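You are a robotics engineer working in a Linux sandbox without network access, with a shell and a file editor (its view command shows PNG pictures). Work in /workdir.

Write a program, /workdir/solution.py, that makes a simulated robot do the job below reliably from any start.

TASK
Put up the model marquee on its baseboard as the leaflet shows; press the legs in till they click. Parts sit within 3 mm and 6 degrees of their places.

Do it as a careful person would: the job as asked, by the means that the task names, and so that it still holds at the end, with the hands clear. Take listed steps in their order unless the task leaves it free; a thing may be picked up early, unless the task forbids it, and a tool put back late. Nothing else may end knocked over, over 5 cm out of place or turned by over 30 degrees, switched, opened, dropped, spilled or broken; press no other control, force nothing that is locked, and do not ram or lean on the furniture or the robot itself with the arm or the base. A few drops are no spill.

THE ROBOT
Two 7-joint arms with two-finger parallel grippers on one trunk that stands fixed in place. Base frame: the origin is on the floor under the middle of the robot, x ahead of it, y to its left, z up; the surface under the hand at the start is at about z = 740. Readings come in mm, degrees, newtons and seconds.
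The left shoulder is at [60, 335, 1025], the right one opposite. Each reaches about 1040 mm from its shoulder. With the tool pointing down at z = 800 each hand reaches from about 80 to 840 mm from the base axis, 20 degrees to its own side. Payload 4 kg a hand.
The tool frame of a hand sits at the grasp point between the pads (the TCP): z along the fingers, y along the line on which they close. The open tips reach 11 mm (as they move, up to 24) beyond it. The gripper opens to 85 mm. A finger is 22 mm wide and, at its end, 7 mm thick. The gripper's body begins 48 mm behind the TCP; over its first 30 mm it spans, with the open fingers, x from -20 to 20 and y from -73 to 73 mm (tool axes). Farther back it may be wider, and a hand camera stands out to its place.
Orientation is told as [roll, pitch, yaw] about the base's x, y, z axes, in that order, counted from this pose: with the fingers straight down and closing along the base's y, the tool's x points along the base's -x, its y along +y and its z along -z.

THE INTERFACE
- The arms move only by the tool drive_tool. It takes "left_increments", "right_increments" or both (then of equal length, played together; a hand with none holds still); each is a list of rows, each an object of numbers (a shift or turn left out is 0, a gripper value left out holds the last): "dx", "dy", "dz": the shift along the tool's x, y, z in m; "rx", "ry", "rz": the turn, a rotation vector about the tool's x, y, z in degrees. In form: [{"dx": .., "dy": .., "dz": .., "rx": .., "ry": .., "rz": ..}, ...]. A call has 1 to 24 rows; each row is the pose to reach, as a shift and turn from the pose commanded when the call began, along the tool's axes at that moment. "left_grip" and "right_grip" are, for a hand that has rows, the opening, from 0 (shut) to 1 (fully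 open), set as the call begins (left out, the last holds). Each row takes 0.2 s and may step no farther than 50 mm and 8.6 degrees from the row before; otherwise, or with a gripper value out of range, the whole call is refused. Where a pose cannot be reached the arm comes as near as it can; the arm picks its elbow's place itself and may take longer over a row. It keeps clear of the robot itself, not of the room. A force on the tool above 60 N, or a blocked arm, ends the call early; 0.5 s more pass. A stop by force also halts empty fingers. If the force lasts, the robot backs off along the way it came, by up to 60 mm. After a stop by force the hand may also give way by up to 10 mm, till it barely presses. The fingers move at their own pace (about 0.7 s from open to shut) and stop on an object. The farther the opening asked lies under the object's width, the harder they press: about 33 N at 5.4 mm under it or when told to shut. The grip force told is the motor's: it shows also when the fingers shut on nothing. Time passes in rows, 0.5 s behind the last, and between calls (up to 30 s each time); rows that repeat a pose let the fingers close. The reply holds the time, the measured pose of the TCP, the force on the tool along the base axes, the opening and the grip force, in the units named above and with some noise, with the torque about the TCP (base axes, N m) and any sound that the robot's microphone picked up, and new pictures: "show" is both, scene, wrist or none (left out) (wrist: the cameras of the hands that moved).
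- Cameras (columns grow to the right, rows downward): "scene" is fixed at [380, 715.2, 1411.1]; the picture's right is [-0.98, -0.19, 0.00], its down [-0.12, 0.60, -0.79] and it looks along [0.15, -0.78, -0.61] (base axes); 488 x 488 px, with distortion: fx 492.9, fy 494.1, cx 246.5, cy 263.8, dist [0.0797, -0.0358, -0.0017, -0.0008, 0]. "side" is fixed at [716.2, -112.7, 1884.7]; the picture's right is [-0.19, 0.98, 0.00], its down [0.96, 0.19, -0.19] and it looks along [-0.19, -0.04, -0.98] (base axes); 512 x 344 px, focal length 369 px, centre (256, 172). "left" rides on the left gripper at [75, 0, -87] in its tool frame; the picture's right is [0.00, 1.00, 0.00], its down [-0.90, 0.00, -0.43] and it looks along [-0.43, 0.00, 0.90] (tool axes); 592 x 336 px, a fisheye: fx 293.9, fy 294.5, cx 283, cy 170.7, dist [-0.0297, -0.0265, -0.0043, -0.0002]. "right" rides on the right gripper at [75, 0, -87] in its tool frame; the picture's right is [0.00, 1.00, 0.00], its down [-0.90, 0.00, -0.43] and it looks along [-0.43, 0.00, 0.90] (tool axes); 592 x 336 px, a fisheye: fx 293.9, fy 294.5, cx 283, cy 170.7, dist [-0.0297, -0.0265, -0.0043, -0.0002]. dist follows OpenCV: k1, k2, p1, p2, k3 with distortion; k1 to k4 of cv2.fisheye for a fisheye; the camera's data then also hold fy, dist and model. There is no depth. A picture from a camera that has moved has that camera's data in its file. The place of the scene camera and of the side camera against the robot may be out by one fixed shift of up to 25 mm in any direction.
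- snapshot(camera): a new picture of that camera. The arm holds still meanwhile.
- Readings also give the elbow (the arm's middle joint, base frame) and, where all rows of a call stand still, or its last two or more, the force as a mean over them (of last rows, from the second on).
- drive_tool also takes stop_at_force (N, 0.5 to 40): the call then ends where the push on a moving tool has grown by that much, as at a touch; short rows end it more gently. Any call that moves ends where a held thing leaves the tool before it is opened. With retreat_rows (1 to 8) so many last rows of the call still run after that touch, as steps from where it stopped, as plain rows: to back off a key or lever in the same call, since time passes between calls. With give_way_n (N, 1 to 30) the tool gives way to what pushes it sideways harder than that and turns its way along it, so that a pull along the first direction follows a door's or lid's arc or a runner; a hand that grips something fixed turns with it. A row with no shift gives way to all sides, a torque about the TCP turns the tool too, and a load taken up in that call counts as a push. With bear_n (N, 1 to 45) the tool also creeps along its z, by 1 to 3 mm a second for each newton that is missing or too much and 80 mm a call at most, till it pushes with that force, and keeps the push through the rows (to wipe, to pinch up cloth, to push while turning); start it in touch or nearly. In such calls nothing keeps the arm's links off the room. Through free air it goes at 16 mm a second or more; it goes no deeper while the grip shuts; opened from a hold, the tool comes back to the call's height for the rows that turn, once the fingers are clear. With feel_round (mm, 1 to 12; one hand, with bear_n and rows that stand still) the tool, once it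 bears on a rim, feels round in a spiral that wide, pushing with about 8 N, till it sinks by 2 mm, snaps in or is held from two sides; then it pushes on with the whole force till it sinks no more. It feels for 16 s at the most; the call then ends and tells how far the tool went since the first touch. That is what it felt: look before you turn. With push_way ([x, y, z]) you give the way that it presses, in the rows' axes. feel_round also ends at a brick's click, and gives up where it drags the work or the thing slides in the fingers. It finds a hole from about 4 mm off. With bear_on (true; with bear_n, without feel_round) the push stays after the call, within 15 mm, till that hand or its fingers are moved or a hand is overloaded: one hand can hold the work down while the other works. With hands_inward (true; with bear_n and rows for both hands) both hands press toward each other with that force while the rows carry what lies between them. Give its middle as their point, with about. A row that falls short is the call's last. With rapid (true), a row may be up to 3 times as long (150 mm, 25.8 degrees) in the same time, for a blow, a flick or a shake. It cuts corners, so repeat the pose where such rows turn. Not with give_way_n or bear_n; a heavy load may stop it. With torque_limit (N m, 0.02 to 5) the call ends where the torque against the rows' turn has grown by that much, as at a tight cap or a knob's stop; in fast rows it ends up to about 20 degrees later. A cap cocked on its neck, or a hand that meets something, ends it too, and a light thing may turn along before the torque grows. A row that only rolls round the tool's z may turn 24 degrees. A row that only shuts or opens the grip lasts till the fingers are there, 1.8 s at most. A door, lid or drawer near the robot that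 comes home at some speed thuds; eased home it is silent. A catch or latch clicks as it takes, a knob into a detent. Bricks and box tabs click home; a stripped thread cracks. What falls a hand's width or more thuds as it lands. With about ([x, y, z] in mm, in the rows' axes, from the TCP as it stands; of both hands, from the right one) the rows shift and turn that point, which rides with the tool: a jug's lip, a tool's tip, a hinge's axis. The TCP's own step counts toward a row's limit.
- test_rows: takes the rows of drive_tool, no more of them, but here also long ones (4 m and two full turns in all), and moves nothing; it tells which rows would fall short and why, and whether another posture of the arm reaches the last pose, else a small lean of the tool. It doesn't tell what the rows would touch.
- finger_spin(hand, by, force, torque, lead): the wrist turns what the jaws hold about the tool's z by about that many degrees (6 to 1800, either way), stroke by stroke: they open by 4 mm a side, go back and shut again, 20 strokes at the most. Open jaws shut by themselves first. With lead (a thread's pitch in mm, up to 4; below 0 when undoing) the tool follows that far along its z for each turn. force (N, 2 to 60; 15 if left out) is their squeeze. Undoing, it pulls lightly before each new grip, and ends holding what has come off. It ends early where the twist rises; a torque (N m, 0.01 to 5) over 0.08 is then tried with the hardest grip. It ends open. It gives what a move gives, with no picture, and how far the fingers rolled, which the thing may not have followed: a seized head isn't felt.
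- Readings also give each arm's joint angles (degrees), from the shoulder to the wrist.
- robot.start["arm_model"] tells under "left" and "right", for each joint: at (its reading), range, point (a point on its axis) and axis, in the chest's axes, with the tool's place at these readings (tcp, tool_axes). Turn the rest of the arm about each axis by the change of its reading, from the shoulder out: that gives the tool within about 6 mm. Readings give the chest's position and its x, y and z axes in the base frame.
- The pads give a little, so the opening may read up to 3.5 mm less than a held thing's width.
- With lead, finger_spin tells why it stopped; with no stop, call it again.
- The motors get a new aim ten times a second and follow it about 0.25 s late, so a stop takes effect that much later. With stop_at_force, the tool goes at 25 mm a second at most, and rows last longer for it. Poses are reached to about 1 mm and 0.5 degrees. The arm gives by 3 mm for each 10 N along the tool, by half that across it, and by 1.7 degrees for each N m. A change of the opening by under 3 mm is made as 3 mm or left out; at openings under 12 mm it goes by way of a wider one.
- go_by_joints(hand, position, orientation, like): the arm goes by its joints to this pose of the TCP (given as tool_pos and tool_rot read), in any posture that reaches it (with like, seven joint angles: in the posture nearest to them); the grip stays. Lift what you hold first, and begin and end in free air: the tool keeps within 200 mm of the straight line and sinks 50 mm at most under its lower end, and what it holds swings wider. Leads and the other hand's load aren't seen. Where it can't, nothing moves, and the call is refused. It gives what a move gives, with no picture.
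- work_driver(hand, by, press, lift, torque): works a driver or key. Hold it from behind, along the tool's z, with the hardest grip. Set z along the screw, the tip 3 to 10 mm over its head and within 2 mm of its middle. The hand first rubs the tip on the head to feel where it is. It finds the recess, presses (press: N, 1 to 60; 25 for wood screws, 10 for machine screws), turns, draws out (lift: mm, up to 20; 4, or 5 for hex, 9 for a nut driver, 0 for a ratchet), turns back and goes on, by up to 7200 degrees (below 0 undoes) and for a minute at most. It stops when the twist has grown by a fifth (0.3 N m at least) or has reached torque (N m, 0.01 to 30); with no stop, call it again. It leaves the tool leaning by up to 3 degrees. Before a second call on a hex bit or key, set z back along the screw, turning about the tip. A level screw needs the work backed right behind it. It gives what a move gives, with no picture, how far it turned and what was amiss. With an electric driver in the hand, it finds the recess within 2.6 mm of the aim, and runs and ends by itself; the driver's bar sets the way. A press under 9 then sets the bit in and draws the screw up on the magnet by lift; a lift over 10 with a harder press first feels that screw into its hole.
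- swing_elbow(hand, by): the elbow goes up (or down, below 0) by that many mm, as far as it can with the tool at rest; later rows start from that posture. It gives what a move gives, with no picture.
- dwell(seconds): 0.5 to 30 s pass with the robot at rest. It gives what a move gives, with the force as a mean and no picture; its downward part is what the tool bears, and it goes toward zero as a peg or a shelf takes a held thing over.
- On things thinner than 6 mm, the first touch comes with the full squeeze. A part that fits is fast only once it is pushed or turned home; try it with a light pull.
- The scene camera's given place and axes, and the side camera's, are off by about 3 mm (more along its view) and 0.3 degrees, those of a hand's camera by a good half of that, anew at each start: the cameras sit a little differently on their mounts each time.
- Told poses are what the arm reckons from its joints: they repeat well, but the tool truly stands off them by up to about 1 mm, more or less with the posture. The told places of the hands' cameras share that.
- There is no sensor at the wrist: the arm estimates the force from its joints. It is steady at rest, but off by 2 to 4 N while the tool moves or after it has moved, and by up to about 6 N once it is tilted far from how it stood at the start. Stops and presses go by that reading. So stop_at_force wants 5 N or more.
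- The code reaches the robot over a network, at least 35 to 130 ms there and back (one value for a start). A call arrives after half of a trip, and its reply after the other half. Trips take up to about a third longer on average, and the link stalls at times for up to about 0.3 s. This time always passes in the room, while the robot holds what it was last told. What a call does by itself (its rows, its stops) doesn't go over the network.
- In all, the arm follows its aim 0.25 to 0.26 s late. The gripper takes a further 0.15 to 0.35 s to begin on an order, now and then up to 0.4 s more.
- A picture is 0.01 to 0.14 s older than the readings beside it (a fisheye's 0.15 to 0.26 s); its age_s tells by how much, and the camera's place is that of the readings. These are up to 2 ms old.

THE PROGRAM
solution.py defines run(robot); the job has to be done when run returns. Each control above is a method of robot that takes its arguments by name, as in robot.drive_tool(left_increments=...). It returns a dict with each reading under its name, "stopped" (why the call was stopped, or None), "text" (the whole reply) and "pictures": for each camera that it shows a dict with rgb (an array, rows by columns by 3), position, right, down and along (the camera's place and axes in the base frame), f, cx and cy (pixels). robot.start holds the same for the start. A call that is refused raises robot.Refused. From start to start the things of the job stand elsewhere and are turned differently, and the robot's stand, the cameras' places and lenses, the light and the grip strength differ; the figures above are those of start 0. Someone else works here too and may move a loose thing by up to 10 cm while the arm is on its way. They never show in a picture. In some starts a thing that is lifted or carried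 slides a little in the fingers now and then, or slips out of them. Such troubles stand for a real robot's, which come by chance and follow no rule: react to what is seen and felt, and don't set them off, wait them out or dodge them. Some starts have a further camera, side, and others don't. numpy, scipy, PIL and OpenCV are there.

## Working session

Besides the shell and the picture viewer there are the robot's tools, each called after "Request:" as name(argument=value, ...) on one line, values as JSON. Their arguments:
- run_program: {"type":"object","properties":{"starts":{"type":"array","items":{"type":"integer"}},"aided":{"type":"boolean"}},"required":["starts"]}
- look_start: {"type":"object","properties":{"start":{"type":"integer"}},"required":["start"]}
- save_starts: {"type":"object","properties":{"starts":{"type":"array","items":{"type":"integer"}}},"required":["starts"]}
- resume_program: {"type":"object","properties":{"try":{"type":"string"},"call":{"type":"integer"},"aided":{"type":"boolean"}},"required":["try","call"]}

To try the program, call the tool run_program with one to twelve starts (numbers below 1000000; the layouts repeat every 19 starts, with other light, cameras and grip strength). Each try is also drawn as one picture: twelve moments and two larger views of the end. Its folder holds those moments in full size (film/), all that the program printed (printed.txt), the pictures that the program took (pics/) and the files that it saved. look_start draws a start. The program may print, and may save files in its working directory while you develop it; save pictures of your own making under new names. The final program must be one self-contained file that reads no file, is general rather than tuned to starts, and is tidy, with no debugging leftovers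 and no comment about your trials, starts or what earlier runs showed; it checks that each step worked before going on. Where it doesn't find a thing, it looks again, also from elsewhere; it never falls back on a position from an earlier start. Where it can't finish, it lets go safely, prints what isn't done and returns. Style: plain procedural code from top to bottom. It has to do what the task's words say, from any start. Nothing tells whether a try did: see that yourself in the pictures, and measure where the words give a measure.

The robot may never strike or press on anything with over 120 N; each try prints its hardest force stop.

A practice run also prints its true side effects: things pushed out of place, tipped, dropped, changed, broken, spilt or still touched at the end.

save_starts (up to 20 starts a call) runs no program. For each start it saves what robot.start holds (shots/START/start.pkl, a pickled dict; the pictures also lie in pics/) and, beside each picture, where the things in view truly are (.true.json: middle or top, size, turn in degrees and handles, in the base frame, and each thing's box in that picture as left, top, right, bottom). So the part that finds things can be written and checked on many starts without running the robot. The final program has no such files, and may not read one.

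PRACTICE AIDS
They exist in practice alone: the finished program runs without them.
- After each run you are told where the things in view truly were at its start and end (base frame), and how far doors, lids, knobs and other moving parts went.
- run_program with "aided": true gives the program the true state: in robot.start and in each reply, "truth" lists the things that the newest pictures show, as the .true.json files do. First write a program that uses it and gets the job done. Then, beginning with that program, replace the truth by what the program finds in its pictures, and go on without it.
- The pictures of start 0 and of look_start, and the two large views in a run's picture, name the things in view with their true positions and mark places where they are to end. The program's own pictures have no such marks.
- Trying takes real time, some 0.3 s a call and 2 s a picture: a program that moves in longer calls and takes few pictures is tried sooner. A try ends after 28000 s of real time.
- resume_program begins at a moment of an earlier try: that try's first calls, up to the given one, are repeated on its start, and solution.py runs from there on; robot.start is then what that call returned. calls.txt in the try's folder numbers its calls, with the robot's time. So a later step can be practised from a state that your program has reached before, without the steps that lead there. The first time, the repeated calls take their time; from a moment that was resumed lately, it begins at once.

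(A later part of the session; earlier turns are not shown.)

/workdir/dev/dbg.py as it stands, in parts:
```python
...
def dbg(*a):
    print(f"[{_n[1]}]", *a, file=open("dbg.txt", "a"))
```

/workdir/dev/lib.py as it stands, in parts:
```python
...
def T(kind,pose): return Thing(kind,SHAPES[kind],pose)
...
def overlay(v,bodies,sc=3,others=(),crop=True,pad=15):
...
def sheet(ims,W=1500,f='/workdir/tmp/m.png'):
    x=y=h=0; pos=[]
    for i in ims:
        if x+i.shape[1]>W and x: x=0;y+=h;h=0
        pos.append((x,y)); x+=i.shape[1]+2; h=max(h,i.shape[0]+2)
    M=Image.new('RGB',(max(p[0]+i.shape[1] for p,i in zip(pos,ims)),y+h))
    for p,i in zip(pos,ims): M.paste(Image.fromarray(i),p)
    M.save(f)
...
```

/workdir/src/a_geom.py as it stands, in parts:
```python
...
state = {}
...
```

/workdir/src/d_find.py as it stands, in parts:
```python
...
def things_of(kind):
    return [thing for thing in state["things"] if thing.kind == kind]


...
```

Request:
run_program(starts=[0,1,3,4,6,9,10,11,12,13,16,18], aided=true)

```text
start 0: the program ran to its end; ended at 100 s after 43 calls; force stops 0; side effects: none; picture: runs/008_start0/film.png
truly, at the start (base frame, mm): model baseboard middle [654.0, -25.0, 757.0], turned -90.0 degrees; roof truss middle [717.0, 297.0, 792.0], turned -68.0 degrees; roof truss middle [738.0, 246.0, 792.0], turned -68.0 degrees; roof truss middle [758.0, 195.0, 792.0], turned -68.0 degrees; roof rail middle [430.0, -67.0, 760.0], turned -95.0 degrees; roof rail middle [463.0, -70.0, 760.0], turned -95.0 degrees; roof rail middle [496.0, -73.0, 760.0], turned -95.0 degrees; ball finial middle [381.0, -26.0, 755.0], turned 26.0 degrees; ball finial middle [451.0, -424.0, 755.0], turned -66.0 degrees; ball finial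 middle [531.0, -281.0, 755.0], turned 31.0 degrees; striped roof bay middle [654.0, -269.0, 780.0], turned -104.0 degrees; striped roof bay middle [741.0, -488.0, 780.0], turned -168.0 degrees; marquee leg middle [486.0, 228.0, 800.0], turned -94.0 degrees; marquee leg middle [483.0, 178.0, 800.0], turned -94.0 degrees; marquee leg middle [479.0, 128.0, 800.0], turned -94.0 degrees; marquee leg middle [437.0, 232.0, 800.0], turned -94.0 degrees
truly, at the end (base frame, mm): model baseboard middle [654.0, -25.0, 757.0], turned -90.0 degrees; roof truss middle [717.0, 297.0, 792.0], turned -68.0 degrees; roof truss middle [738.0, 246.0, 792.0], turned -68.0 degrees; roof truss middle [758.0, 195.0, 792.0], turned -68.0 degrees; roof rail middle [430.0, -67.0, 760.0], turned -95.0 degrees; roof rail middle [463.0, -70.0, 760.0], turned -95.0 degrees; roof rail middle [496.0, -73.0, 760.0], turned -95.0 degrees; ball finial middle [381.0, -26.0, 755.0], turned 26.0 degrees; ball finial middle [451.0, -424.0, 755.0], turned -66.0 degrees; ball finial middle [531.0, -281.0, 755.0], turned 31.0 degrees; striped roof bay middle [654.0, -269.0, 780.0], turned -104.0 degrees; striped roof bay middle [741.0, -488.0, 780.0], turned -168.0 degrees; marquee leg middle [486.0, 228.0, 800.0], turned -94.0 degrees; marquee leg middle [483.0, 178.0, 800.0], turned -94.0 degrees; marquee leg middle [479.0, 128.0, 800.0], turned -94.0 degrees; marquee leg middle [437.0, 232.0, 800.0], turned -94.0 degrees
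0 the leg is not where it was

start 1: the program ran to its end; ended at 198 s after 90 calls; force stops 0; side effects: none; picture: runs/008_start1/film.png
truly, at the start (base frame, mm): model baseboard middle [643.0, -87.0, 757.0], turned -99.0 degrees; roof truss middle [664.0, 255.0, 792.0], turned -72.0 degrees; roof truss middle [681.0, 203.0, 792.0], turned -72.0 degrees; roof truss middle [698.0, 150.0, 792.0], turned -72.0 degrees; roof rail middle [405.0, -111.0, 760.0], turned -94.0 degrees; roof rail middle [438.0, -114.0, 760.0], turned -94.0 degrees; roof rail middle [471.0, -116.0, 760.0], turned -94.0 degrees; ball finial middle [485.0, -470.0, 755.0], turned 164.0 degrees; ball finial middle [463.0, -381.0, 755.0], turned -36.0 degrees; ball finial middle [446.0, -325.0, 755.0], turned -89.0 degrees; striped roof bay middle [690.0, -338.0, 780.0], turned -77.0 degrees; striped roof bay middle [691.0, -599.0, 780.0], turned 85.0 degrees; marquee leg middle [465.0, 246.0, 800.0], turned -82.0 degrees; marquee leg middle [472.0, 196.0, 800.0], turned -82.0 degrees; marquee leg middle [479.0, 147.0, 800.0], turned -82.0 degrees; marquee leg middle [415.0, 239.0, 800.0], turned -82.0 degrees
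truly, at the end (base frame, mm): model baseboard middle [642.0, -86.0, 757.0], turned -99.0 degrees; roof truss middle [664.0, 255.0, 792.0], turned -72.0 degrees; roof truss middle [681.0, 203.0, 792.0], turned -72.0 degrees; roof truss middle [698.0, 150.0, 792.0], turned -72.0 degrees; roof rail middle [405.0, -111.0, 760.0], turned -94.0 degrees; roof rail middle [438.0, -114.0, 760.0], turned -94.0 degrees; roof rail middle [471.0, -116.0, 760.0], turned -94.0 degrees; ball finial middle [485.0, -470.0, 755.0], turned 164.0 degrees; ball finial middle [463.0, -381.0, 755.0], turned -36.0 degrees; ball finial middle [446.0, -325.0, 755.0], turned -89.0 degrees; striped roof bay middle [690.0, -338.0, 780.0], turned -77.0 degrees; striped roof bay middle [691.0, -599.0, 780.0], turned 85.0 degrees; marquee leg middle [465.0, 246.0, 800.0], turned -82.0 degrees; marquee leg middle [472.0, 196.0, 800.0], turned -82.0 degrees; marquee leg middle [734.0, 15.0, 812.0], turned -40.0 degrees; marquee leg middle [415.0, 239.0, 800.0], turned -82.0 degrees
3 the leg is not where it was

start 3: the program crashed; ended at 514 s after 253 calls; force stops 0; side effects: none; picture: runs/008_start3/film.png
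truly, at the start (base frame, mm): model baseboard middle [599.0, -23.0, 757.0], turned -94.0 degrees; roof truss middle [694.0, 316.0, 792.0], turned -83.0 degrees; roof truss middle [701.0, 261.0, 792.0], turned -83.0 degrees; roof truss middle [707.0, 206.0, 792.0], turned -83.0 degrees; roof rail middle [385.0, -5.0, 760.0], turned -88.0 degrees; roof rail middle [418.0, -4.0, 760.0], turned -88.0 degrees; roof rail middle [451.0, -3.0, 760.0], turned -88.0 degrees; ball finial middle [401.0, -269.0, 755.0], turned -110.0 degrees; ball finial middle [396.0, -198.0, 755.0], turned -15.0 degrees; ball finial middle [363.0, -306.0, 755.0], turned -101.0 degrees; striped roof bay middle [737.0, -297.0, 780.0], turned 4.0 degrees; striped roof bay middle [530.0, -411.0, 780.0], turned -88.0 degrees; marquee leg middle [434.0, 300.0, 800.0], turned -73.0 degrees; marquee leg middle [449.0, 252.0, 800.0], turned -73.0 degrees; marquee leg middle [463.0, 205.0, 800.0], turned -73.0 degrees; marquee leg middle [386.0, 285.0, 800.0], turned -73.0 degrees
truly, at the end (base frame, mm): model baseboard middle [597.0, -21.0, 757.0], turned -95.0 degrees; roof truss middle [607.0, 93.0, 895.0], turned 85.0 degrees; roof truss middle [597.0, -21.0, 895.0], turned -95.0 degrees; roof truss middle [587.0, -136.0, 895.0], turned -95.0 degrees; roof rail middle [598.0, -21.0, 920.0], turned 85.0 degrees; roof rail middle [522.0, -15.0, 880.0], turned -95.0 degrees; roof rail middle [672.0, -28.0, 880.0], turned -95.0 degrees; ball finial middle [597.0, -21.0, 940.0], turned -67.0 degrees; ball finial middle [607.0, 93.0, 940.0], turned 28.0 degrees; ball finial middle [587.0, -136.0, 940.0], turned -44.0 degrees; striped roof bay middle [737.0, -297.0, 780.0], turned 4.0 degrees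; striped roof bay middle [530.0, -411.0, 780.0], turned -88.0 degrees; marquee leg middle [532.0, 100.0, 812.0], turned -83.0 degrees; marquee leg middle [672.0, -27.0, 812.0], turned -19.0 degrees; marquee leg middle [662.0, -142.0, 812.0], turned -19.0 degrees; marquee leg middle [513.0, -129.0, 812.0], turned -97.0 degrees
Traceback (most recent call last):
  File "solution.py", line 1057, in run
    hand, part, grasp, like = plan_move(parts[:2], board.pose @ place)
                              ~~~~~~~~~^^^^^^^^^^^^^^^^^^^^^^^^^^^^^^^
  File "solution.py", line 959, in plan_move
    raise Trouble(f"no hand can bring a {kind} to its place")
<run_path>.Trouble: no hand can bring a bay to its place

start 4: the program ran to its end; ended at 111 s after 43 calls; force stops 0; side effects: none; picture: runs/008_start4/film.png
truly, at the start (base frame, mm): model baseboard middle [680.0, -145.0, 757.0], turned -92.0 degrees; roof truss middle [695.0, 219.0, 792.0], turned -105.0 degrees; roof truss middle [681.0, 166.0, 792.0], turned -105.0 degrees; roof truss middle [667.0, 113.0, 792.0], turned -105.0 degrees; roof rail middle [438.0, -159.0, 760.0], turned -103.0 degrees; roof rail middle [470.0, -167.0, 760.0], turned -103.0 degrees; roof rail middle [502.0, -174.0, 760.0], turned -103.0 degrees; ball finial middle [711.0, -429.0, 755.0], turned 28.0 degrees; ball finial middle [409.0, -381.0, 755.0], turned -148.0 degrees; ball finial middle [475.0, -326.0, 755.0], turned -169.0 degrees; striped roof bay middle [590.0, -381.0, 780.0], turned -95.0 degrees; striped roof bay middle [567.0, -551.0, 780.0], turned -162.0 degrees; marquee leg middle [519.0, 139.0, 800.0], turned -93.0 degrees; marquee leg middle [516.0, 89.0, 800.0], turned -93.0 degrees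; marquee leg middle [514.0, 39.0, 800.0], turned -93.0 degrees; marquee leg middle [469.0, 141.0, 800.0], turned -93.0 degrees
truly, at the end (base frame, mm): model baseboard middle [680.0, -145.0, 757.0], turned -92.0 degrees; roof truss middle [695.0, 219.0, 792.0], turned -105.0 degrees; roof truss middle [681.0, 166.0, 792.0], turned -105.0 degrees; roof truss middle [667.0, 113.0, 792.0], turned -105.0 degrees; roof rail middle [438.0, -159.0, 760.0], turned -103.0 degrees; roof rail middle [470.0, -167.0, 760.0], turned -103.0 degrees; roof rail middle [502.0, -174.0, 760.0], turned -103.0 degrees; ball finial middle [711.0, -429.0, 755.0], turned 28.0 degrees; ball finial middle [409.0, -381.0, 755.0], turned -148.0 degrees; ball finial middle [475.0, -326.0, 755.0], turned -169.0 degrees; striped roof bay middle [590.0, -381.0, 780.0], turned -95.0 degrees; striped roof bay middle [567.0, -551.0, 780.0], turned -162.0 degrees; marquee leg middle [519.0, 139.0, 800.0], turned -93.0 degrees; marquee leg middle [516.0, 89.0, 800.0], turned -93.0 degrees; marquee leg middle [514.0, 39.0, 800.0], turned -93.0 degrees; marquee leg middle [469.0, 141.0, 800.0], turned -93.0 degrees
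0 the leg is not where it was

start 6: the program ran to its end; ended at 559 s after 287 calls; force stops 0; side effects: none; picture: runs/008_start6/film.png
truly, at the start (base frame, mm): model baseboard middle [563.0, -83.0, 757.0], turned -86.0 degrees; roof truss middle [545.0, 256.0, 792.0], turned -72.0 degrees; roof truss middle [562.0, 203.0, 792.0], turned -72.0 degrees; roof truss middle [579.0, 151.0, 792.0], turned -72.0 degrees; roof rail middle [309.0, -57.0, 760.0], turned -86.0 degrees; roof rail middle [342.0, -55.0, 760.0], turned -86.0 degrees; roof rail middle [375.0, -53.0, 760.0], turned -86.0 degrees; ball finial middle [317.0, -257.0, 755.0], turned 44.0 degrees; ball finial middle [396.0, -401.0, 755.0], turned 33.0 degrees; ball finial middle [395.0, -236.0, 755.0], turned 75.0 degrees; striped roof bay middle [506.0, -323.0, 780.0], turned -90.0 degrees; striped roof bay middle [447.0, -556.0, 780.0], turned 177.0 degrees; marquee leg middle [391.0, 240.0, 800.0], turned -84.0 degrees; marquee leg middle [396.0, 191.0, 800.0], turned -84.0 degrees; marquee leg middle [400.0, 141.0, 800.0], turned -84.0 degrees; marquee leg middle [341.0, 236.0, 800.0], turned -84.0 degrees
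truly, at the end (base frame, mm): model baseboard middle [561.0, -82.0, 757.0], turned -86.0 degrees; roof truss middle [561.0, -81.0, 895.0], turned -85.0 degrees; roof truss middle [552.0, 33.0, 895.0], turned -85.0 degrees; roof truss middle [570.0, -196.0, 895.0], turned -86.0 degrees; roof rail middle [561.0, -82.0, 920.0], turned -85.0 degrees; roof rail middle [635.0, -75.0, 880.0], turned 95.0 degrees; roof rail middle [486.0, -87.0, 880.0], turned 95.0 degrees; ball finial middle [570.0, -196.0, 940.0], turned -69.0 degrees; ball finial middle [561.0, -81.0, 940.0], turned 51.0 degrees; ball finial middle [551.0, 33.0, 940.0], turned 64.0 degrees; striped roof bay middle [556.0, -24.0, 905.0], turned -85.0 degrees; striped roof bay middle [565.0, -138.0, 905.0], turned -85.0 degrees; marquee leg middle [478.0, 27.0, 812.0], turned -88.0 degrees; marquee leg middle [636.0, -76.0, 812.0], turned -18.0 degrees; marquee leg middle [645.0, -191.0, 812.0], turned -41.0 degrees; marquee leg middle [495.0, -202.0, 812.0], turned -41.0 degrees

start 9: the program ran to its end; ended at 543 s after 285 calls; force stops 0; side effects: none; picture: runs/008_start9/film.png
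truly, at the start (base frame, mm): model baseboard middle [646.0, -142.0, 757.0], turned -89.0 degrees; roof truss middle [705.0, 206.0, 792.0], turned -70.0 degrees; roof truss middle [724.0, 155.0, 792.0], turned -70.0 degrees; roof truss middle [743.0, 103.0, 792.0], turned -70.0 degrees; roof rail middle [419.0, -179.0, 760.0], turned -89.0 degrees; roof rail middle [452.0, -178.0, 760.0], turned -89.0 degrees; roof rail middle [485.0, -178.0, 760.0], turned -89.0 degrees; ball finial middle [407.0, -381.0, 755.0], turned -111.0 degrees; ball finial middle [451.0, -458.0, 755.0], turned -17.0 degrees; ball finial middle [503.0, -503.0, 755.0], turned 38.0 degrees; striped roof bay middle [572.0, -376.0, 780.0], turned -90.0 degrees; striped roof bay middle [643.0, -535.0, 780.0], turned 130.0 degrees; marquee leg middle [478.0, 119.0, 800.0], turned -91.0 degrees; marquee leg middle [477.0, 69.0, 800.0], turned -91.0 degrees; marquee leg middle [476.0, 19.0, 800.0], turned -91.0 degrees; marquee leg middle [428.0, 120.0, 800.0], turned -91.0 degrees
truly, at the end (base frame, mm): model baseboard middle [646.0, -142.0, 757.0], turned -89.0 degrees; roof truss middle [649.0, -78.0, 768.0], turned 70.0 degrees; roof truss middle [696.0, -310.0, 759.0], turned 87.0 degrees; roof truss middle [646.0, -210.0, 768.0], turned 102.0 degrees; roof rail middle [508.0, -158.0, 747.0], turned -89.0 degrees; roof rail middle [626.0, -146.0, 783.0], turned 85.0 degrees; roof rail middle [702.0, -142.0, 784.0], turned 97.0 degrees; ball finial middle [638.0, -267.0, 773.0], turned 158.0 degrees; ball finial middle [595.0, -17.0, 765.0], turned 40.0 degrees; ball finial middle [640.0, -144.0, 773.0], turned 23.0 degrees; striped roof bay middle [648.0, -85.0, 801.0], turned -88.0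 degrees; striped roof bay middle [651.0, -204.0, 806.0], turned 92.0 degrees; marquee leg middle [597.0, -248.0, 763.0], turned 78.0 degrees; marquee leg middle [665.0, 36.0, 745.0], turned -89.0 degrees; marquee leg middle [614.0, -38.0, 771.0], turned -100.0 degrees; marquee leg middle [623.0, -279.0, 763.0], turned 92.0 degrees

start 10: the program ran to its end; ended at 603 s after 287 calls; force stops 0; side effects: none; picture: runs/008_start10/film.png
truly, at the start (base frame, mm): model baseboard middle [625.0, -45.0, 757.0], turned 98.0 degrees; roof truss middle [627.0, 296.0, 792.0], turned -79.0 degrees; roof truss middle [637.0, 242.0, 792.0], turned -79.0 degrees; roof truss middle [647.0, 188.0, 792.0], turned -79.0 degrees; roof rail middle [381.0, -31.0, 760.0], turned -77.0 degrees; roof rail middle [413.0, -24.0, 760.0], turned -77.0 degrees; roof rail middle [445.0, -17.0, 760.0], turned -77.0 degrees; ball finial middle [408.0, -203.0, 755.0], turned 169.0 degrees; ball finial middle [348.0, -252.0, 755.0], turned -148.0 degrees; ball finial middle [380.0, -491.0, 755.0], turned 35.0 degrees; striped roof bay middle [710.0, -370.0, 780.0], turned 2.0 degrees; striped roof bay middle [564.0, -354.0, 780.0], turned 14.0 degrees; marquee leg middle [421.0, 264.0, 800.0], turned -80.0 degrees; marquee leg middle [430.0, 215.0, 800.0], turned -80.0 degrees; marquee leg middle [438.0, 166.0, 800.0], turned -80.0 degrees; marquee leg middle [372.0, 256.0, 800.0], turned -80.0 degrees
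truly, at the end (base frame, mm): model baseboard middle [625.0, -45.0, 757.0], turned 98.0 degrees; roof truss middle [609.0, 69.0, 895.0], turned -82.0 degrees; roof truss middle [626.0, -45.0, 895.0], turned -82.0 degrees; roof truss middle [642.0, -159.0, 896.0], turned -82.0 degrees; roof rail middle [626.0, -44.0, 920.0], turned -82.0 degrees; roof rail middle [552.0, -55.0, 880.0], turned -82.0 degrees; roof rail middle [700.0, -34.0, 881.0], turned -82.0 degrees; ball finial middle [626.0, -45.0, 940.0], turned -136.0 degrees; ball finial middle [609.0, 69.0, 940.0], turned -109.0 degrees; ball finial middle [642.0, -159.0, 941.0], turned -150.0 degrees; striped roof bay middle [618.0, 12.0, 905.0], turned 98.0 degrees; striped roof bay middle [635.0, -103.0, 906.0], turned 98.0 degrees; marquee leg middle [551.0, -55.0, 812.0], turned -82.0 degrees; marquee leg middle [535.0, 58.0, 812.0], turned -84.0 degrees; marquee leg middle [683.0, 80.0, 812.0], turned -51.0 degrees; marquee leg middle [568.0, -169.0, 812.0], turned -36.0 degrees

start 11: the program ran to its end; ended at 274 s after 125 calls; force stops 0; side effects: none; picture: runs/008_start11/film.png
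truly, at the start (base frame, mm): model baseboard middle [525.0, -50.0, 757.0], turned -89.0 degrees; roof truss middle [570.0, 283.0, 792.0], turned -112.0 degrees; roof truss middle [549.0, 232.0, 792.0], turned -112.0 degrees; roof truss middle [529.0, 181.0, 792.0], turned -112.0 degrees; roof rail middle [262.0, -64.0, 760.0], turned -93.0 degrees; roof rail middle [295.0, -65.0, 760.0], turned -93.0 degrees; roof rail middle [328.0, -67.0, 760.0], turned -93.0 degrees; ball finial middle [338.0, -269.0, 755.0], turned 3.0 degrees; ball finial middle [380.0, -52.0, 755.0], turned 127.0 degrees; ball finial middle [297.0, -272.0, 755.0], turned -15.0 degrees; striped roof bay middle [465.0, -300.0, 780.0], turned 76.0 degrees; striped roof bay middle [458.0, -549.0, 780.0], turned 143.0 degrees; marquee leg middle [328.0, 232.0, 800.0], turned -93.0 degrees; marquee leg middle [326.0, 182.0, 800.0], turned -93.0 degrees; marquee leg middle [324.0, 132.0, 800.0], turned -93.0 degrees; marquee leg middle [279.0, 234.0, 800.0], turned -93.0 degrees
truly, at the end (base frame, mm): model baseboard middle [523.0, -48.0, 757.0], turned -89.0 degrees; roof truss middle [570.0, 283.0, 792.0], turned -112.0 degrees; roof truss middle [549.0, 232.0, 792.0], turned -112.0 degrees; roof truss middle [529.0, 181.0, 792.0], turned -112.0 degrees; roof rail middle [262.0, -64.0, 760.0], turned -93.0 degrees; roof rail middle [295.0, -65.0, 760.0], turned -93.0 degrees; roof rail middle [328.0, -67.0, 760.0], turned -93.0 degrees; ball finial middle [338.0, -269.0, 755.0], turned 3.0 degrees; ball finial middle [380.0, -52.0, 755.0], turned 127.0 degrees; ball finial middle [297.0, -272.0, 755.0], turned -15.0 degrees; striped roof bay middle [465.0, -300.0, 780.0], turned 76.0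 degrees; striped roof bay middle [458.0, -549.0, 780.0], turned 143.0 degrees; marquee leg middle [329.0, 232.0, 800.0], turned -92.0 degrees; marquee leg middle [598.0, -47.0, 812.0], turned -76.0 degrees; marquee leg middle [596.0, 68.0, 812.0], turned -59.0 degrees; marquee leg middle [448.0, -49.0, 812.0], turned -123.0 degrees
5 a move was stopped in row 6 (right hand): the held thing left the tool; the commanded pose is now the measured one

start 12: the program ran to its end; ended at 562 s after 285 calls; force stops 0; side effects: none; picture: runs/008_start12/film.png
truly, at the start (base frame, mm): model baseboard middle [612.0, -82.0, 757.0], turned -85.0 degrees; roof truss middle [689.0, 258.0, 792.0], turned -101.0 degrees; roof truss middle [679.0, 204.0, 792.0], turned -101.0 degrees; roof truss middle [669.0, 150.0, 792.0], turned -101.0 degrees; roof rail middle [391.0, -87.0, 760.0], turned -91.0 degrees; roof rail middle [424.0, -87.0, 760.0], turned -91.0 degrees; roof rail middle [457.0, -88.0, 760.0], turned -91.0 degrees; ball finial middle [413.0, -371.0, 755.0], turned -28.0 degrees; ball finial middle [396.0, -446.0, 755.0], turned 120.0 degrees; ball finial middle [432.0, -313.0, 755.0], turned 178.0 degrees; striped roof bay middle [658.0, -334.0, 780.0], turned -97.0 degrees; striped roof bay middle [695.0, -535.0, 780.0], turned 34.0 degrees; marquee leg middle [472.0, 257.0, 800.0], turned -91.0 degrees; marquee leg middle [471.0, 207.0, 800.0], turned -91.0 degrees; marquee leg middle [471.0, 157.0, 800.0], turned -91.0 degrees; marquee leg middle [422.0, 258.0, 800.0], turned -91.0 degrees
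truly, at the end (base frame, mm): model baseboard middle [611.0, -81.0, 757.0], turned -85.0 degrees; roof truss middle [601.0, 34.0, 895.0], turned 95.0 degrees; roof truss middle [612.0, -81.0, 895.0], turned -85.0 degrees; roof truss middle [621.0, -196.0, 895.0], turned -85.0 degrees; roof rail middle [611.0, -81.0, 920.0], turned 95.0 degrees; roof rail middle [537.0, -88.0, 880.0], turned -85.0 degrees; roof rail middle [686.0, -75.0, 880.0], turned -85.0 degrees; ball finial middle [621.0, -195.0, 940.0], turned -53.0 degrees; ball finial middle [612.0, -81.0, 940.0], turned 125.0 degrees; ball finial middle [601.0, 33.0, 940.0], turned 141.0 degrees; striped roof bay middle [607.0, -23.0, 905.0], turned -85.0 degrees; striped roof bay middle [617.0, -137.0, 905.0], turned 96.0 degrees; marquee leg middle [527.0, 28.0, 812.0], turned -100.0 degrees; marquee leg middle [695.0, -190.0, 812.0], turned -40.0 degrees; marquee leg middle [686.0, -75.0, 812.0], turned -55.0 degrees; marquee leg middle [536.0, -87.0, 812.0], turned -100.0 degrees

start 13: the program ran to its end; ended at 552 s after 280 calls; force stops 0; side effects: none; picture: runs/008_start13/film.png
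truly, at the start (base frame, mm): model baseboard middle [509.0, -103.0, 757.0], turned -91.0 degrees; roof truss middle [592.0, 215.0, 792.0], turned -79.0 degrees; roof truss middle [603.0, 161.0, 792.0], turned -79.0 degrees; roof truss middle [614.0, 107.0, 792.0], turned -79.0 degrees; roof rail middle [272.0, -104.0, 760.0], turned -83.0 degrees; roof rail middle [305.0, -100.0, 760.0], turned -83.0 degrees; roof rail middle [338.0, -96.0, 760.0], turned -83.0 degrees; ball finial middle [331.0, -256.0, 755.0], turned 24.0 degrees; ball finial middle [352.0, -423.0, 755.0], turned -13.0 degrees; ball finial middle [352.0, -339.0, 755.0], turned 88.0 degrees; striped roof bay middle [506.0, -346.0, 780.0], turned -76.0 degrees; striped roof bay middle [473.0, -571.0, 780.0], turned -10.0 degrees; marquee leg middle [323.0, 199.0, 800.0], turned -77.0 degrees; marquee leg middle [334.0, 150.0, 800.0], turned -77.0 degrees; marquee leg middle [346.0, 102.0, 800.0], turned -77.0 degrees; marquee leg middle [274.0, 187.0, 800.0], turned -77.0 degrees
truly, at the end (base frame, mm): model baseboard middle [507.0, -104.0, 757.0], turned -90.0 degrees; roof truss middle [508.0, 11.0, 895.0], turned -90.0 degrees; roof truss middle [508.0, -104.0, 895.0], turned -90.0 degrees; roof truss middle [507.0, -219.0, 895.0], turned -90.0 degrees; roof rail middle [508.0, -104.0, 920.0], turned -90.0 degrees; roof rail middle [432.0, -104.0, 880.0], turned -90.0 degrees; roof rail middle [582.0, -103.0, 880.0], turned -90.0 degrees; ball finial middle [507.0, -219.0, 940.0], turned -51.0 degrees; ball finial middle [507.0, -104.0, 940.0], turned -15.0 degrees; ball finial middle [508.0, 11.0, 940.0], turned 63.0 degrees; striped roof bay middle [508.0, -161.0, 905.0], turned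 89.0 degrees; striped roof bay middle [508.0, -46.0, 905.0], turned 89.0 degrees; marquee leg middle [432.0, -219.0, 812.0], turned -120.0 degrees; marquee leg middle [582.0, -219.0, 812.0], turned -18.0 degrees; marquee leg middle [583.0, 11.0, 812.0], turned -44.0 degrees; marquee leg middle [432.0, -104.0, 812.0], turned -105.0 degrees

start 16: the program ran to its end; ended at 103 s after 43 calls; force stops 0; side effects: none; picture: runs/008_start16/film.png
truly, at the start (base frame, mm): model baseboard middle [592.0, 33.0, 757.0], turned -92.0 degrees; roof truss middle [597.0, 388.0, 792.0], turned -61.0 degrees; roof truss middle [624.0, 340.0, 792.0], turned -61.0 degrees; roof truss middle [651.0, 292.0, 792.0], turned -61.0 degrees; roof rail middle [358.0, 22.0, 760.0], turned -89.0 degrees; roof rail middle [391.0, 23.0, 760.0], turned -89.0 degrees; roof rail middle [424.0, 23.0, 760.0], turned -89.0 degrees; ball finial middle [388.0, -243.0, 755.0], turned -162.0 degrees; ball finial middle [371.0, -149.0, 755.0], turned 64.0 degrees; ball finial middle [482.0, -329.0, 755.0], turned -131.0 degrees; striped roof bay middle [606.0, -215.0, 780.0], turned 98.0 degrees; striped roof bay middle [679.0, -413.0, 780.0], turned -47.0 degrees; marquee leg middle [411.0, 340.0, 800.0], turned -81.0 degrees; marquee leg middle [420.0, 291.0, 800.0], turned -81.0 degrees; marquee leg middle [428.0, 242.0, 800.0], turned -81.0 degrees; marquee leg middle [362.0, 332.0, 800.0], turned -81.0 degrees
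truly, at the end (base frame, mm): model baseboard middle [592.0, 33.0, 757.0], turned -92.0 degrees; roof truss middle [597.0, 388.0, 792.0], turned -61.0 degrees; roof truss middle [624.0, 340.0, 792.0], turned -61.0 degrees; roof truss middle [651.0, 292.0, 792.0], turned -61.0 degrees; roof rail middle [358.0, 22.0, 760.0], turned -89.0 degrees; roof rail middle [391.0, 23.0, 760.0], turned -89.0 degrees; roof rail middle [424.0, 23.0, 760.0], turned -89.0 degrees; ball finial middle [388.0, -243.0, 755.0], turned -162.0 degrees; ball finial middle [371.0, -149.0, 755.0], turned 64.0 degrees; ball finial middle [482.0, -329.0, 755.0], turned -131.0 degrees; striped roof bay middle [606.0, -215.0, 780.0], turned 98.0 degrees; striped roof bay middle [679.0, -413.0, 780.0], turned -47.0 degrees; marquee leg middle [411.0, 340.0, 800.0], turned -81.0 degrees; marquee leg middle [420.0, 291.0, 800.0], turned -81.0 degrees; marquee leg middle [428.0, 242.0, 800.0], turned -81.0 degrees; marquee leg middle [362.0, 332.0, 800.0], turned -81.0 degrees
0 the leg is not where it was

start 18: the program ran to its end; ended at 578 s after 284 calls; force stops 0; side effects: none; picture: runs/008_start18/film.png
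truly, at the start (base frame, mm): model baseboard middle [576.0, 52.0, 757.0], turned 105.0 degrees; roof truss middle [576.0, 407.0, 792.0], turned -78.0 degrees; roof truss middle [587.0, 353.0, 792.0], turned -78.0 degrees; roof truss middle [598.0, 299.0, 792.0], turned -78.0 degrees; roof rail middle [313.0, 101.0, 760.0], turned -94.0 degrees; roof rail middle [346.0, 99.0, 760.0], turned -94.0 degrees; roof rail middle [379.0, 97.0, 760.0], turned -94.0 degrees; ball finial middle [364.0, -245.0, 755.0], turned 134.0 degrees; ball finial middle [360.0, -353.0, 755.0], turned 8.0 degrees; ball finial middle [445.0, -339.0, 755.0], turned 116.0 degrees; striped roof bay middle [584.0, -210.0, 780.0], turned -85.0 degrees; striped roof bay middle [592.0, -389.0, 780.0], turned -96.0 degrees; marquee leg middle [415.0, 389.0, 800.0], turned -98.0 degrees; marquee leg middle [408.0, 339.0, 800.0], turned -98.0 degrees; marquee leg middle [401.0, 290.0, 800.0], turned -98.0 degrees; marquee leg middle [366.0, 396.0, 800.0], turned -98.0 degrees
truly, at the end (base frame, mm): model baseboard middle [576.0, 52.0, 757.0], turned 105.0 degrees; roof truss middle [576.0, 52.0, 895.0], turned -75.0 degrees; roof truss middle [546.0, 163.0, 895.0], turned -75.0 degrees; roof truss middle [606.0, -59.0, 895.0], turned -75.0 degrees; roof rail middle [504.0, 32.0, 880.0], turned -75.0 degrees; roof rail middle [576.0, 52.0, 920.0], turned 105.0 degrees; roof rail middle [649.0, 71.0, 880.0], turned 105.0 degrees; ball finial middle [547.0, 163.0, 940.0], turned -178.0 degrees; ball finial middle [575.0, 51.0, 940.0], turned 53.0 degrees; ball finial middle [607.0, -60.0, 940.0], turned 103.0 degrees; striped roof bay middle [561.0, 108.0, 905.0], turned -75.0 degrees; striped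 roof bay middle [591.0, -3.0, 905.0], turned -75.0 degrees; marquee leg middle [474.0, 143.0, 812.0], turned -121.0 degrees; marquee leg middle [648.0, 71.0, 812.0], turned -90.0 degrees; marquee leg middle [618.0, 182.0, 812.0], turned -90.0 degrees; marquee leg middle [504.0, 32.0, 812.0], turned -136.0 degrees
```

```bash
cd /workdir; df -h . | tail -1; du -sh runs
```

```text
/dev/vda        252G  2.4G   79G   3% /
988M	runs
```

```bash
cd /workdir; for s in 0 1 3 4 6 9 10 11 12 13 16 18; do echo "$s $(head -1 runs/008_start$s/dbg.txt | sed 's/array//g')"; done; for s in 0 1 4 16; do tail -1 runs/008_start$s/dbg.txt; done; head -10 runs/008_start9/dbg.txt | tail -8
cat >> dev/lib.py <<'E'
def restore(v):
    d=v['extra']; state['mount']={h:m.copy() for h,m in d['mount'].items()}; state['table']=d['table']
    state['things']=[T(b['kind'],b['pose']) for b in d['world']]
    for t,b in zip(state['things'],d['world']):
        t.seat=b['seat']; t.on=things_of(b['on'])[0] if b['on'] else None
    state['readings']=d['last']
_load=load
def load(f):
    v=_load(f); L=v['extra'].get('load')
    if L: v['screens'].append(T(L[0],v['tool']@L[1]))
    return v
def label(im,t):
    im=np.ascontiguousarray(im); cv2.putText(im,str(t),(3,13),cv2.FONT_HERSHEY_SIMPLEX,0.45,(255,255,0),1,cv2.LINE_AA); return im
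E
cd dev; python3 - <<'E'
from lib import *
ims=[]
for s in (0,1,4,16):
    v=load(sorted(glob.glob(f'../runs/008_start{s}/s*pick*.pkl'))[-1]); restore(v)
    ims.append(label(overlay(v,state['things'],1.25,crop=False),s))
for f in sorted(glob.glob('../runs/008_start9/s*.pkl'))[4:17:12]:
    v=load(f); restore(v); ims.append(overlay(v,state['things'],1.25,crop=False))
sheet(ims)
E
```

```text
0 [35] 741.5370823914263 [([ 0.21,  0.26, -3.53,  0.05,  0.23, -0.27]), ([-0.82,  1.32,  0.84, -0.22,  0.29, -0.1 ])]
1 [34] 740.7811539474867 [([-0.45,  1.76, -1.76, -0.08,  0.01, -0.15]), ([ 0.66,  2.69,  2.02, -0.21,  0.3 , -0.16])]
3 [35] 738.417117643825 [([ 2.57, -2.26,  0.61,  0.1 ,  0.04,  0.07]), ([ 0.34, -2.1 ,  1.43, -0.34,  0.04,  0.04])]
4 [34] 740.7977948016819 [([ 0.29,  0.97, -2.54, -0.05,  0.09, -0.03]), ([-0.35,  0.4 , -2.56, -0.14,  0.21, -0.26])]
6 [35] 738.0140230085826 [([ 1.3 , -0.15, -1.95, -0.32,  0.05, -0.45]), ([-1.18, -1.32,  2.15, -0.13,  0.31, -0.47])]
9 [34] 740.4336016100376 [([-0.16,  0.74, -1.57,  0.19, -0.17, -0.17]), ([-0.24,  0.88,  1.85, -0.2 ,  0.02, -0.06])]
10 [35] 738.5122080135791 [([-0.18, -1.15,  1.22, -0.11,  0.23, -0.2 ]), ([-1.65, -0.45,  0.68, -0.03,  0.24, -0.17])]
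11 [35] 738.7768155011952 [([ 0.16, -1.1 ,  3.75, -0.38, -0.03, -0.07]), ([-0.94, -2.22, -1.07, -0.21,  0.23, -0.3 ])]
12 [35] 738.3426303783315 [([-0.94, -0.17,  0.89, -0.21,  0.12, -0.38]), ([-0.78, -1.65,  2.17, -0.24,  0.24, -0.35])]
13 [35] 739.3087022686188 [([-1.41, -1.32, -2.05, -0.02, -0.11,  0.27]), ([-0.3 , -1.27, -0.12, -0.19, -0.13,  0.31])]
16 [35] 740.9968970034118 [([-0.24,  1.17, -3.72,  0.02,  0.2 ,  0.  ]), ([ 1.66,  3.03,  0.38,  0.05,  0.2 , -0.24])]
18 [35] 739.9001244843372 [([-0.38, -1.25,  1.81, -0.08,  0.06,  0.06]), ([ 1.  ,  0.88, -1.37,  0.03, -0.1 , -0.25])]
[37] locate leg 0.0 0.0 [-0.  0.  0. -0.  0.  0.]
[84] locate leg 0.0 0.0 [-0.  0.  0. -0.  0.  0.]
[37] locate leg 0.0 0.0 [-0.  0.  0.  0. -0.  0.]
[37] locate leg 0.0 0.0 [ 0.  0.  0. -0. -0. -0.]
[36] locate leg 0.41 0.27 [-0.02  0.18  0.01  0.06 -0.02 -0.  ]
[39] close 0.42 [-0.26  0.56 -0.1   0.01  0.    0.  ]
[43] board 0.27 [-0.33 -0.52 -0.24] load 0.31 [ 0.4  -0.63  0.11 -0.37 -0.12 -0.13] 9.7
[44] off [-0.19 -0.06 -0.5   0.02 -0.04  0.31]
[45] short 16.7 [ 0.1 -0.1  0.9] stopped in row 7 
[46] short 16.7 [ 0.4 -2.   2.3] stopped in row 6 
[49] placed 0.05 [-0.07 -0.05  0.01  0.08 -0.13  0.  ]
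[49] ===== 1 leg right 20
```

View /workdir/tmp/m.png

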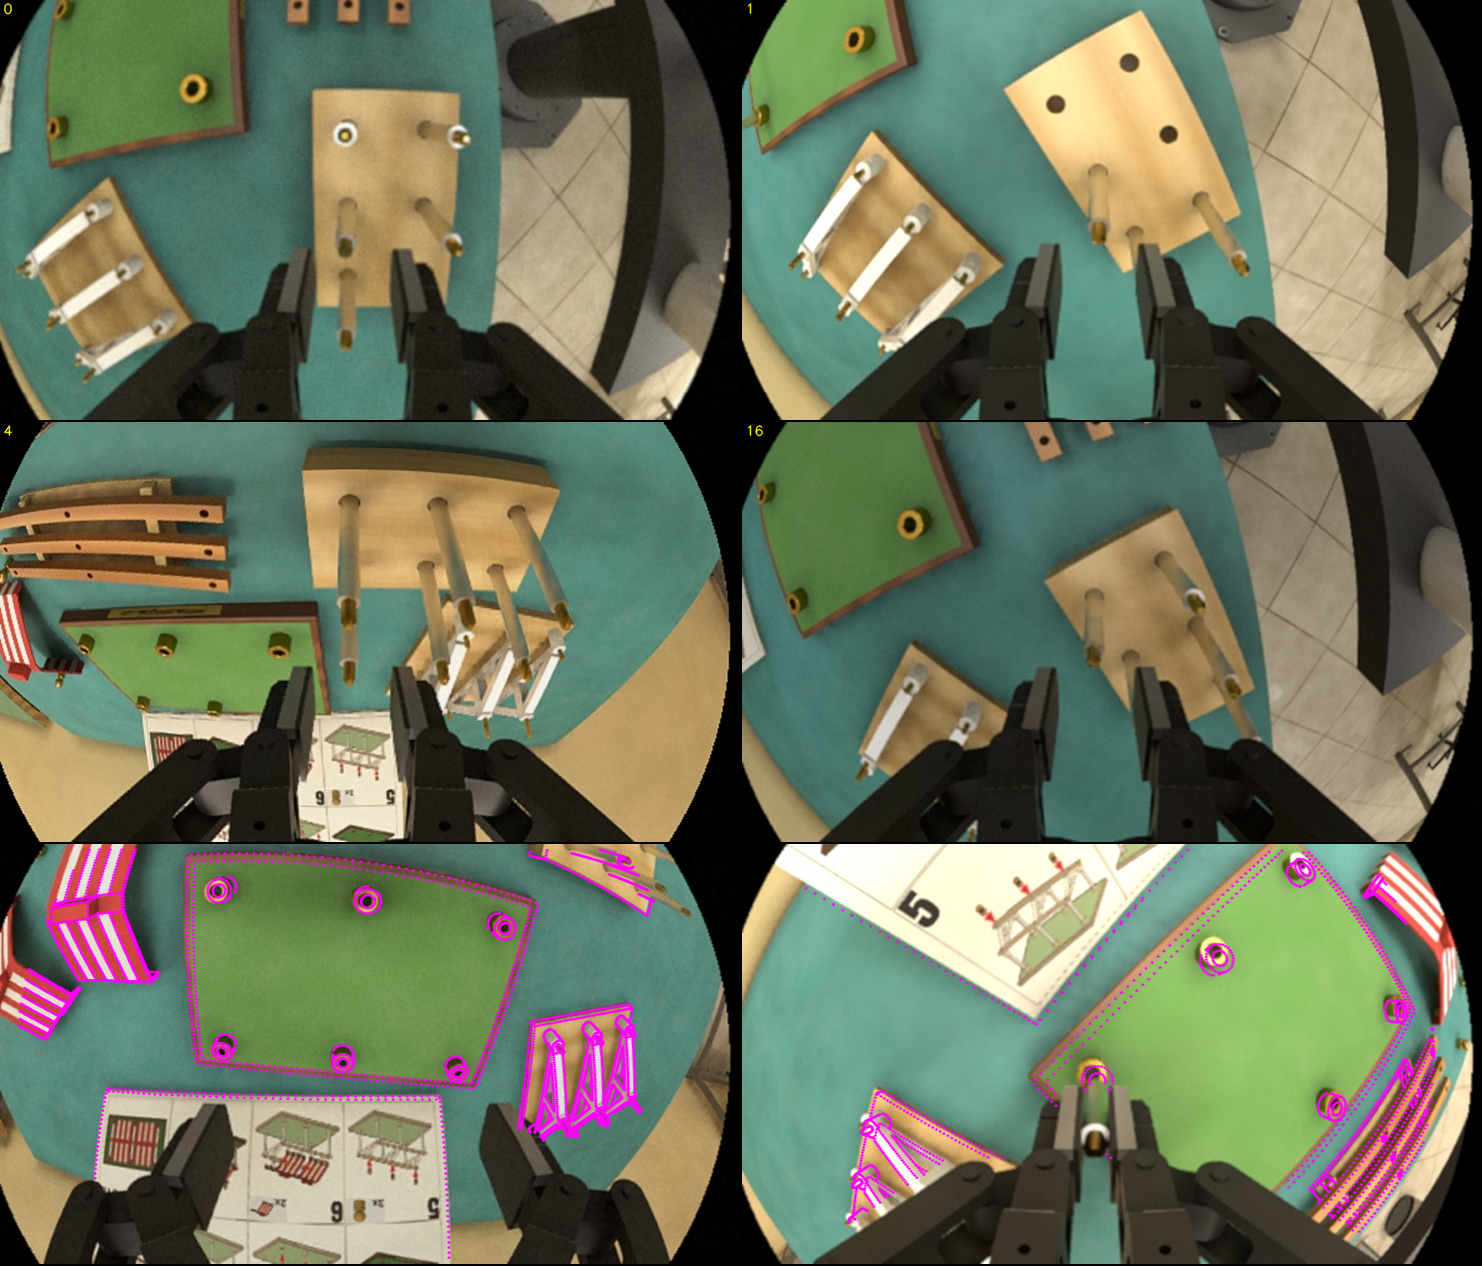

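```bash
cd /workdir; cat > dev/st.py <<'E'
import sys,glob,re,numpy as np
np.set_printoptions(precision=2,suppress=True,linewidth=200)
S={}
for f in sorted(glob.glob(f'/workdir/runs/{sys.argv[1]}/dbg.txt')):
    st=f.split('start')[1].split('/')[0]
    if st in sys.argv[2:]: continue
    kind=None
    for l in open(f):
        w=l.split()
        if len(w)<2: continue
        if w[1]=='=====': kind=w[3]; head=' '.join(w[2:]); continue
        if not kind: continue
        nums=[float(x) for x in re.findall(r'-?\d+\.?\d*',l.split('stopped')[0].split(']',1)[1])]
        S.setdefault((w[1],kind,len(nums)),[]).append(nums)
        if w[1]=='short' and nums[0]>3.5: print(st,head,l.strip())
        if w[1]=='pressed' and ('snap' not in l or nums[0]>16): print(st,head,l.strip())
for k in sorted(S):
    a=np.array(S[k])
    if k[2]: print(k[:2],len(a),'mean',a.mean(0),'sd',a.std(0),'min0',a[:,0].min())
E
python3 dev/st.py '008_*' 9 0 4 16; tail -8 runs/008_start11/log.txt | cut -c1-220 | head -4; grep -c "take_turn" runs/008_*/log.txt
```

```text
1 0 leg left 20 [45] pressed 16 0.3 [-2.7  0.2 19.2] None
1 0 leg left 20 [46] pressed 24 -10.6 [-3.6  1.7 16. ] snap
10 1 leg left 20 [61] pressed 16 0.2 [-5.   1.7 17.2] None
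10 1 leg left 20 [62] pressed 24 -5.2 [-6.5  2.  20.9] snap
10 2 leg left 30 [76] short 15.1 [-0.8  1.3  0.3] stopped in row 8
10 2 leg left 30 [77] short 14.3 [-1.4  2.1 -1. ] stopped in row 8
11 2 leg left 20 [76] pressed 16 -0.4 [-2.6  2.  18.1] None
11 2 leg left 20 [77] pressed 24 -7.8 [-3.8  1.9 18.6] snap
12 2 leg left 30 [77] pressed 16 -0.4 [-1.1 -1.7 14.7] None
12 2 leg left 30 [78] pressed 24 -1.5 [-4.1  1.2 20.9] snap
13 2 leg left 20 [77] pressed 16 -0.2 [-2.7  1.2 18.1] None
13 2 leg left 20 [78] pressed 24 -1.5 [-4.2  3.9 24.3] snap
18 9 rail left 0 [175] short 6.9 [ 1.2  0.2 -2.1] stopped in row 13
6 6 truss left 30 [138] short 14.2 [0.4 0.  1.8] stopped in row 6
6 6 truss left 30 [139] short 14.1 [ 0.5 -0.1  1.7] stopped in row 6
('board', 'bay') 10 mean [ 0.51  0.23  0.04 -0.07  0.62  0.03 -0.04  0.44 -0.02 -0.07 -0.11 14.06] sd [0.02 0.7  0.48 0.63 0.06 0.58 0.26 0.26 0.13 0.1  0.19 0.05] min0 0.48
('board', 'finial') 18 mean [ 0.47 -0.1   0.02 -0.18  0.43  0.13 -0.02 -0.02  0.   -0.06  0.01 14.96] sd [0.04 0.64 0.4  0.69 0.05 0.36 0.35 0.26 0.12 0.09 0.02 0.24] min0 0.36
('board', 'leg') 44 mean [ 0.62 -0.21  0.19  0.08  0.33 -0.01  0.04 -0.02 -0.03 -0.04 -0.    9.81] sd [0.09 0.83 0.84 0.65 0.1  0.33 0.32 0.12 0.17 0.15 0.03 0.17] min0 0.42
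('board', 'rail') 18 mean [ 0.5  -0.14 -0.15 -0.04  0.64  0.08  0.08 -0.08  0.01  0.07 -0.04 12.8 ] sd [0.05 0.74 0.73 0.31 0.08 0.33 0.29 0.35 0.06 0.12 0.21 0.08] min0 0.41
('board', 'truss') 18 mean [ 0.53  0.2   0.02  0.02  0.51  0.12  0.01  0.06 -0.05  0.07  0.1  12.13] sd [0.02 0.46 0.55 0.54 0.14 0.29 0.53 0.24 0.3  0.14 0.22 0.19] min0 0.49
('close', 'bay') 10 mean [ 0.66 -0.25  0.17  0.04  0.01  0.    0.02] sd [0.04 0.25 0.19 0.14 0.03 0.02 0.02] min0 0.57
('close', 'finial') 18 mean [ 0.44 -0.29  0.06  0.    0.   -0.    0.  ] sd [0.07 0.34 0.34 0.08 0.   0.   0.  ] min0 0.26
('close', 'leg') 45 mean [ 0.42  0.04  0.16  0.01  0.01 -0.    0.  ] sd [0.08 0.27 0.32 0.06 0.02 0.01 0.  ] min0 0.17
('close', 'rail') 18 mean [ 0.67 -0.05  0.29 -0.05 -0.    0.02  0.  ] sd [0.09 0.17 0.27 0.04 0.   0.02 0.02] min0 0.47
('close', 'truss') 18 mean [ 0.62  0.14  0.1  -0.08 -0.    0.01 -0.04] sd [0.04 0.23 0.38 0.12 0.02 0.01 0.05] min0 0.54
('locate', 'bay') 10 mean [ 0.61  0.62 -0.04 -0.01 -0.   -0.01  0.04 -0.  ] sd [0.07 0.06 0.03 0.02 0.09 0.07 0.04 0.01] min0 0.5
('locate', 'finial') 18 mean [ 0.41  0.42  0.03 -0.02 -0.01  0.01  0.01  0.  ] sd [0.06 0.05 0.06 0.1  0.01 0.02 0.01 0.  ] min0 0.27
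('locate', 'leg') 46 mean [ 0.54  0.34  0.01  0.09  0.01  0.01 -0.01  0.  ] sd [0.11 0.08 0.09 0.09 0.01 0.03 0.03 0.  ] min0 0.0
('locate', 'rail') 18 mean [ 0.41  0.65  0.02  0.01  0.04  0.   -0.02  0.  ] sd [0.04 0.05 0.12 0.05 0.03 0.   0.06 0.02] min0 0.32
('locate', 'truss') 18 mean [ 0.63  0.67 -0.08  0.03  0.05  0.04  0.04 -0.01] sd [0.07 0.04 0.16 0.04 0.03 0.05 0.05 0.02] min0 0.56
('off', 'bay') 10 mean [ 0.01  0.01  0.16 -0.   -0.05  0.07] sd [0.2  0.21 0.42 0.16 0.06 0.19] min0 -0.35
('off', 'finial') 18 mean [ 0.05 -0.05  0.1  -0.04 -0.06  0.03] sd [0.29 0.3  0.29 0.14 0.16 0.18] min0 -0.42
('off', 'leg') 44 mean [-0.   -0.06 -0.02  0.03  0.    0.01] sd [0.26 0.26 0.32 0.14 0.16 0.15] min0 -0.65
('off', 'rail') 18 mean [ 0.06  0.01  0.   -0.02  0.04 -0.02] sd [0.29 0.28 0.25 0.16 0.18 0.16] min0 -0.49
('off', 'truss') 18 mean [-0.07  0.08  0.03  0.06 -0.03 -0.05] sd [0.35 0.24 0.28 0.15 0.12 0.14] min0 -0.86
('placed', 'bay') 10 mean [ 0.59  0.09  0.08 -0.24 -0.05 -0.17  0.13] sd [0.07 0.6  0.53 0.49 0.17 0.14 0.31] min0 0.49
('placed', 'finial') 18 mean [ 0.42  0.15  0.1  -0.14  0.02 -0.01  0.  ] sd [0.06 0.35 0.28 0.19 0.18 0.24 0.  ] min0 0.31
('placed', 'leg') 44 mean [ 0.38  0.02 -0.06  0.02  0.02 -0.02  0.  ] sd [0.1  0.37 0.42 0.17 0.2  0.21 0.  ] min0 0.07
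('placed', 'rail') 18 mean [ 0.67  0.13  0.17  0.16 -0.01 -0.01 -0.01] sd [0.05 0.36 0.28 0.21 0.06 0.12 0.23] min0 0.58
('placed', 'truss') 18 mean [ 0.58  0.03  0.04  0.04  0.01  0.05 -0.03] sd [0.05 0.33 0.28 0.47 0.1  0.18 0.12] min0 0.49
('pressed', 'leg') 48 mean [16.83 -2.75 -3.56  1.42 19.57] sd [2.44 2.9  1.74 2.02 2.69] min0 16.0
('short', 'bay') 10 mean [ 0.27 -0.25 -0.05  3.57] sd [0.43 1.19 0.63 0.61] min0 -0.3
('short', 'finial') 18 mean [-0.52  0.37 -0.03  3.24] sd [0.78 0.86 0.97 1.5 ] min0 -2.5
('short', 'leg') 45 mean [ 1.43 -0.2  -0.17  4.37] sd [2.93 1.2  0.97 1.69] min0 -0.1
('short', 'rail') 19 mean [ 0.32  0.17 -0.22  3.48] sd [1.64 0.97 0.97 1.72] min0 -0.6
('short', 'truss') 19 mean [ 1.51 -0.27 -0.44  3.09] sd [4.39 1.04 1.72 1.48] min0 -1.5
112 t=252.3 follow<put r n=7 [450.1, -48.8, 906.0] [0.0, 0.1, -58.7] F=[0.0, 0.0, 1.8] w=27.7 J=[ 10  38 -42  91  28  62  62] 
114 t=257.2 follow<travel r n=13 [329.2, 232.8, 893.5] [0.2, 0.1, -47.5] F=[0.3, 0.2, 1.7] w=27.7 J=[ 50  55 -38  56  32  77  51] 
116 t=260.4 lower<pick r n=12 [329.2, 231.3, 838.1] [0.1, 0.1, -47.4] F=[-0.8, 1.1, 0.4] w=27.7 J=[ 49  59 -38  61  34  71  49] 
118 t=261.8 set_fingers<pick r n=1 [329.2, 232.6, 838.5] [0.1, 0.2, -47.4] F=[0.0, -0.2, 0.2] w=9.7 J=[ 49  59 -38  60  34  71  49] 
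runs/008_start0/log.txt:0
runs/008_start1/log.txt:0
runs/008_start10/log.txt:2
runs/008_start11/log.txt:0
runs/008_start12/log.txt:1
runs/008_start13/log.txt:0
runs/008_start16/log.txt:0
runs/008_start18/log.txt:2
runs/008_start3/log.txt:1
runs/008_start4/log.txt:0
runs/008_start6/log.txt:1
runs/008_start9/log.txt:1
```

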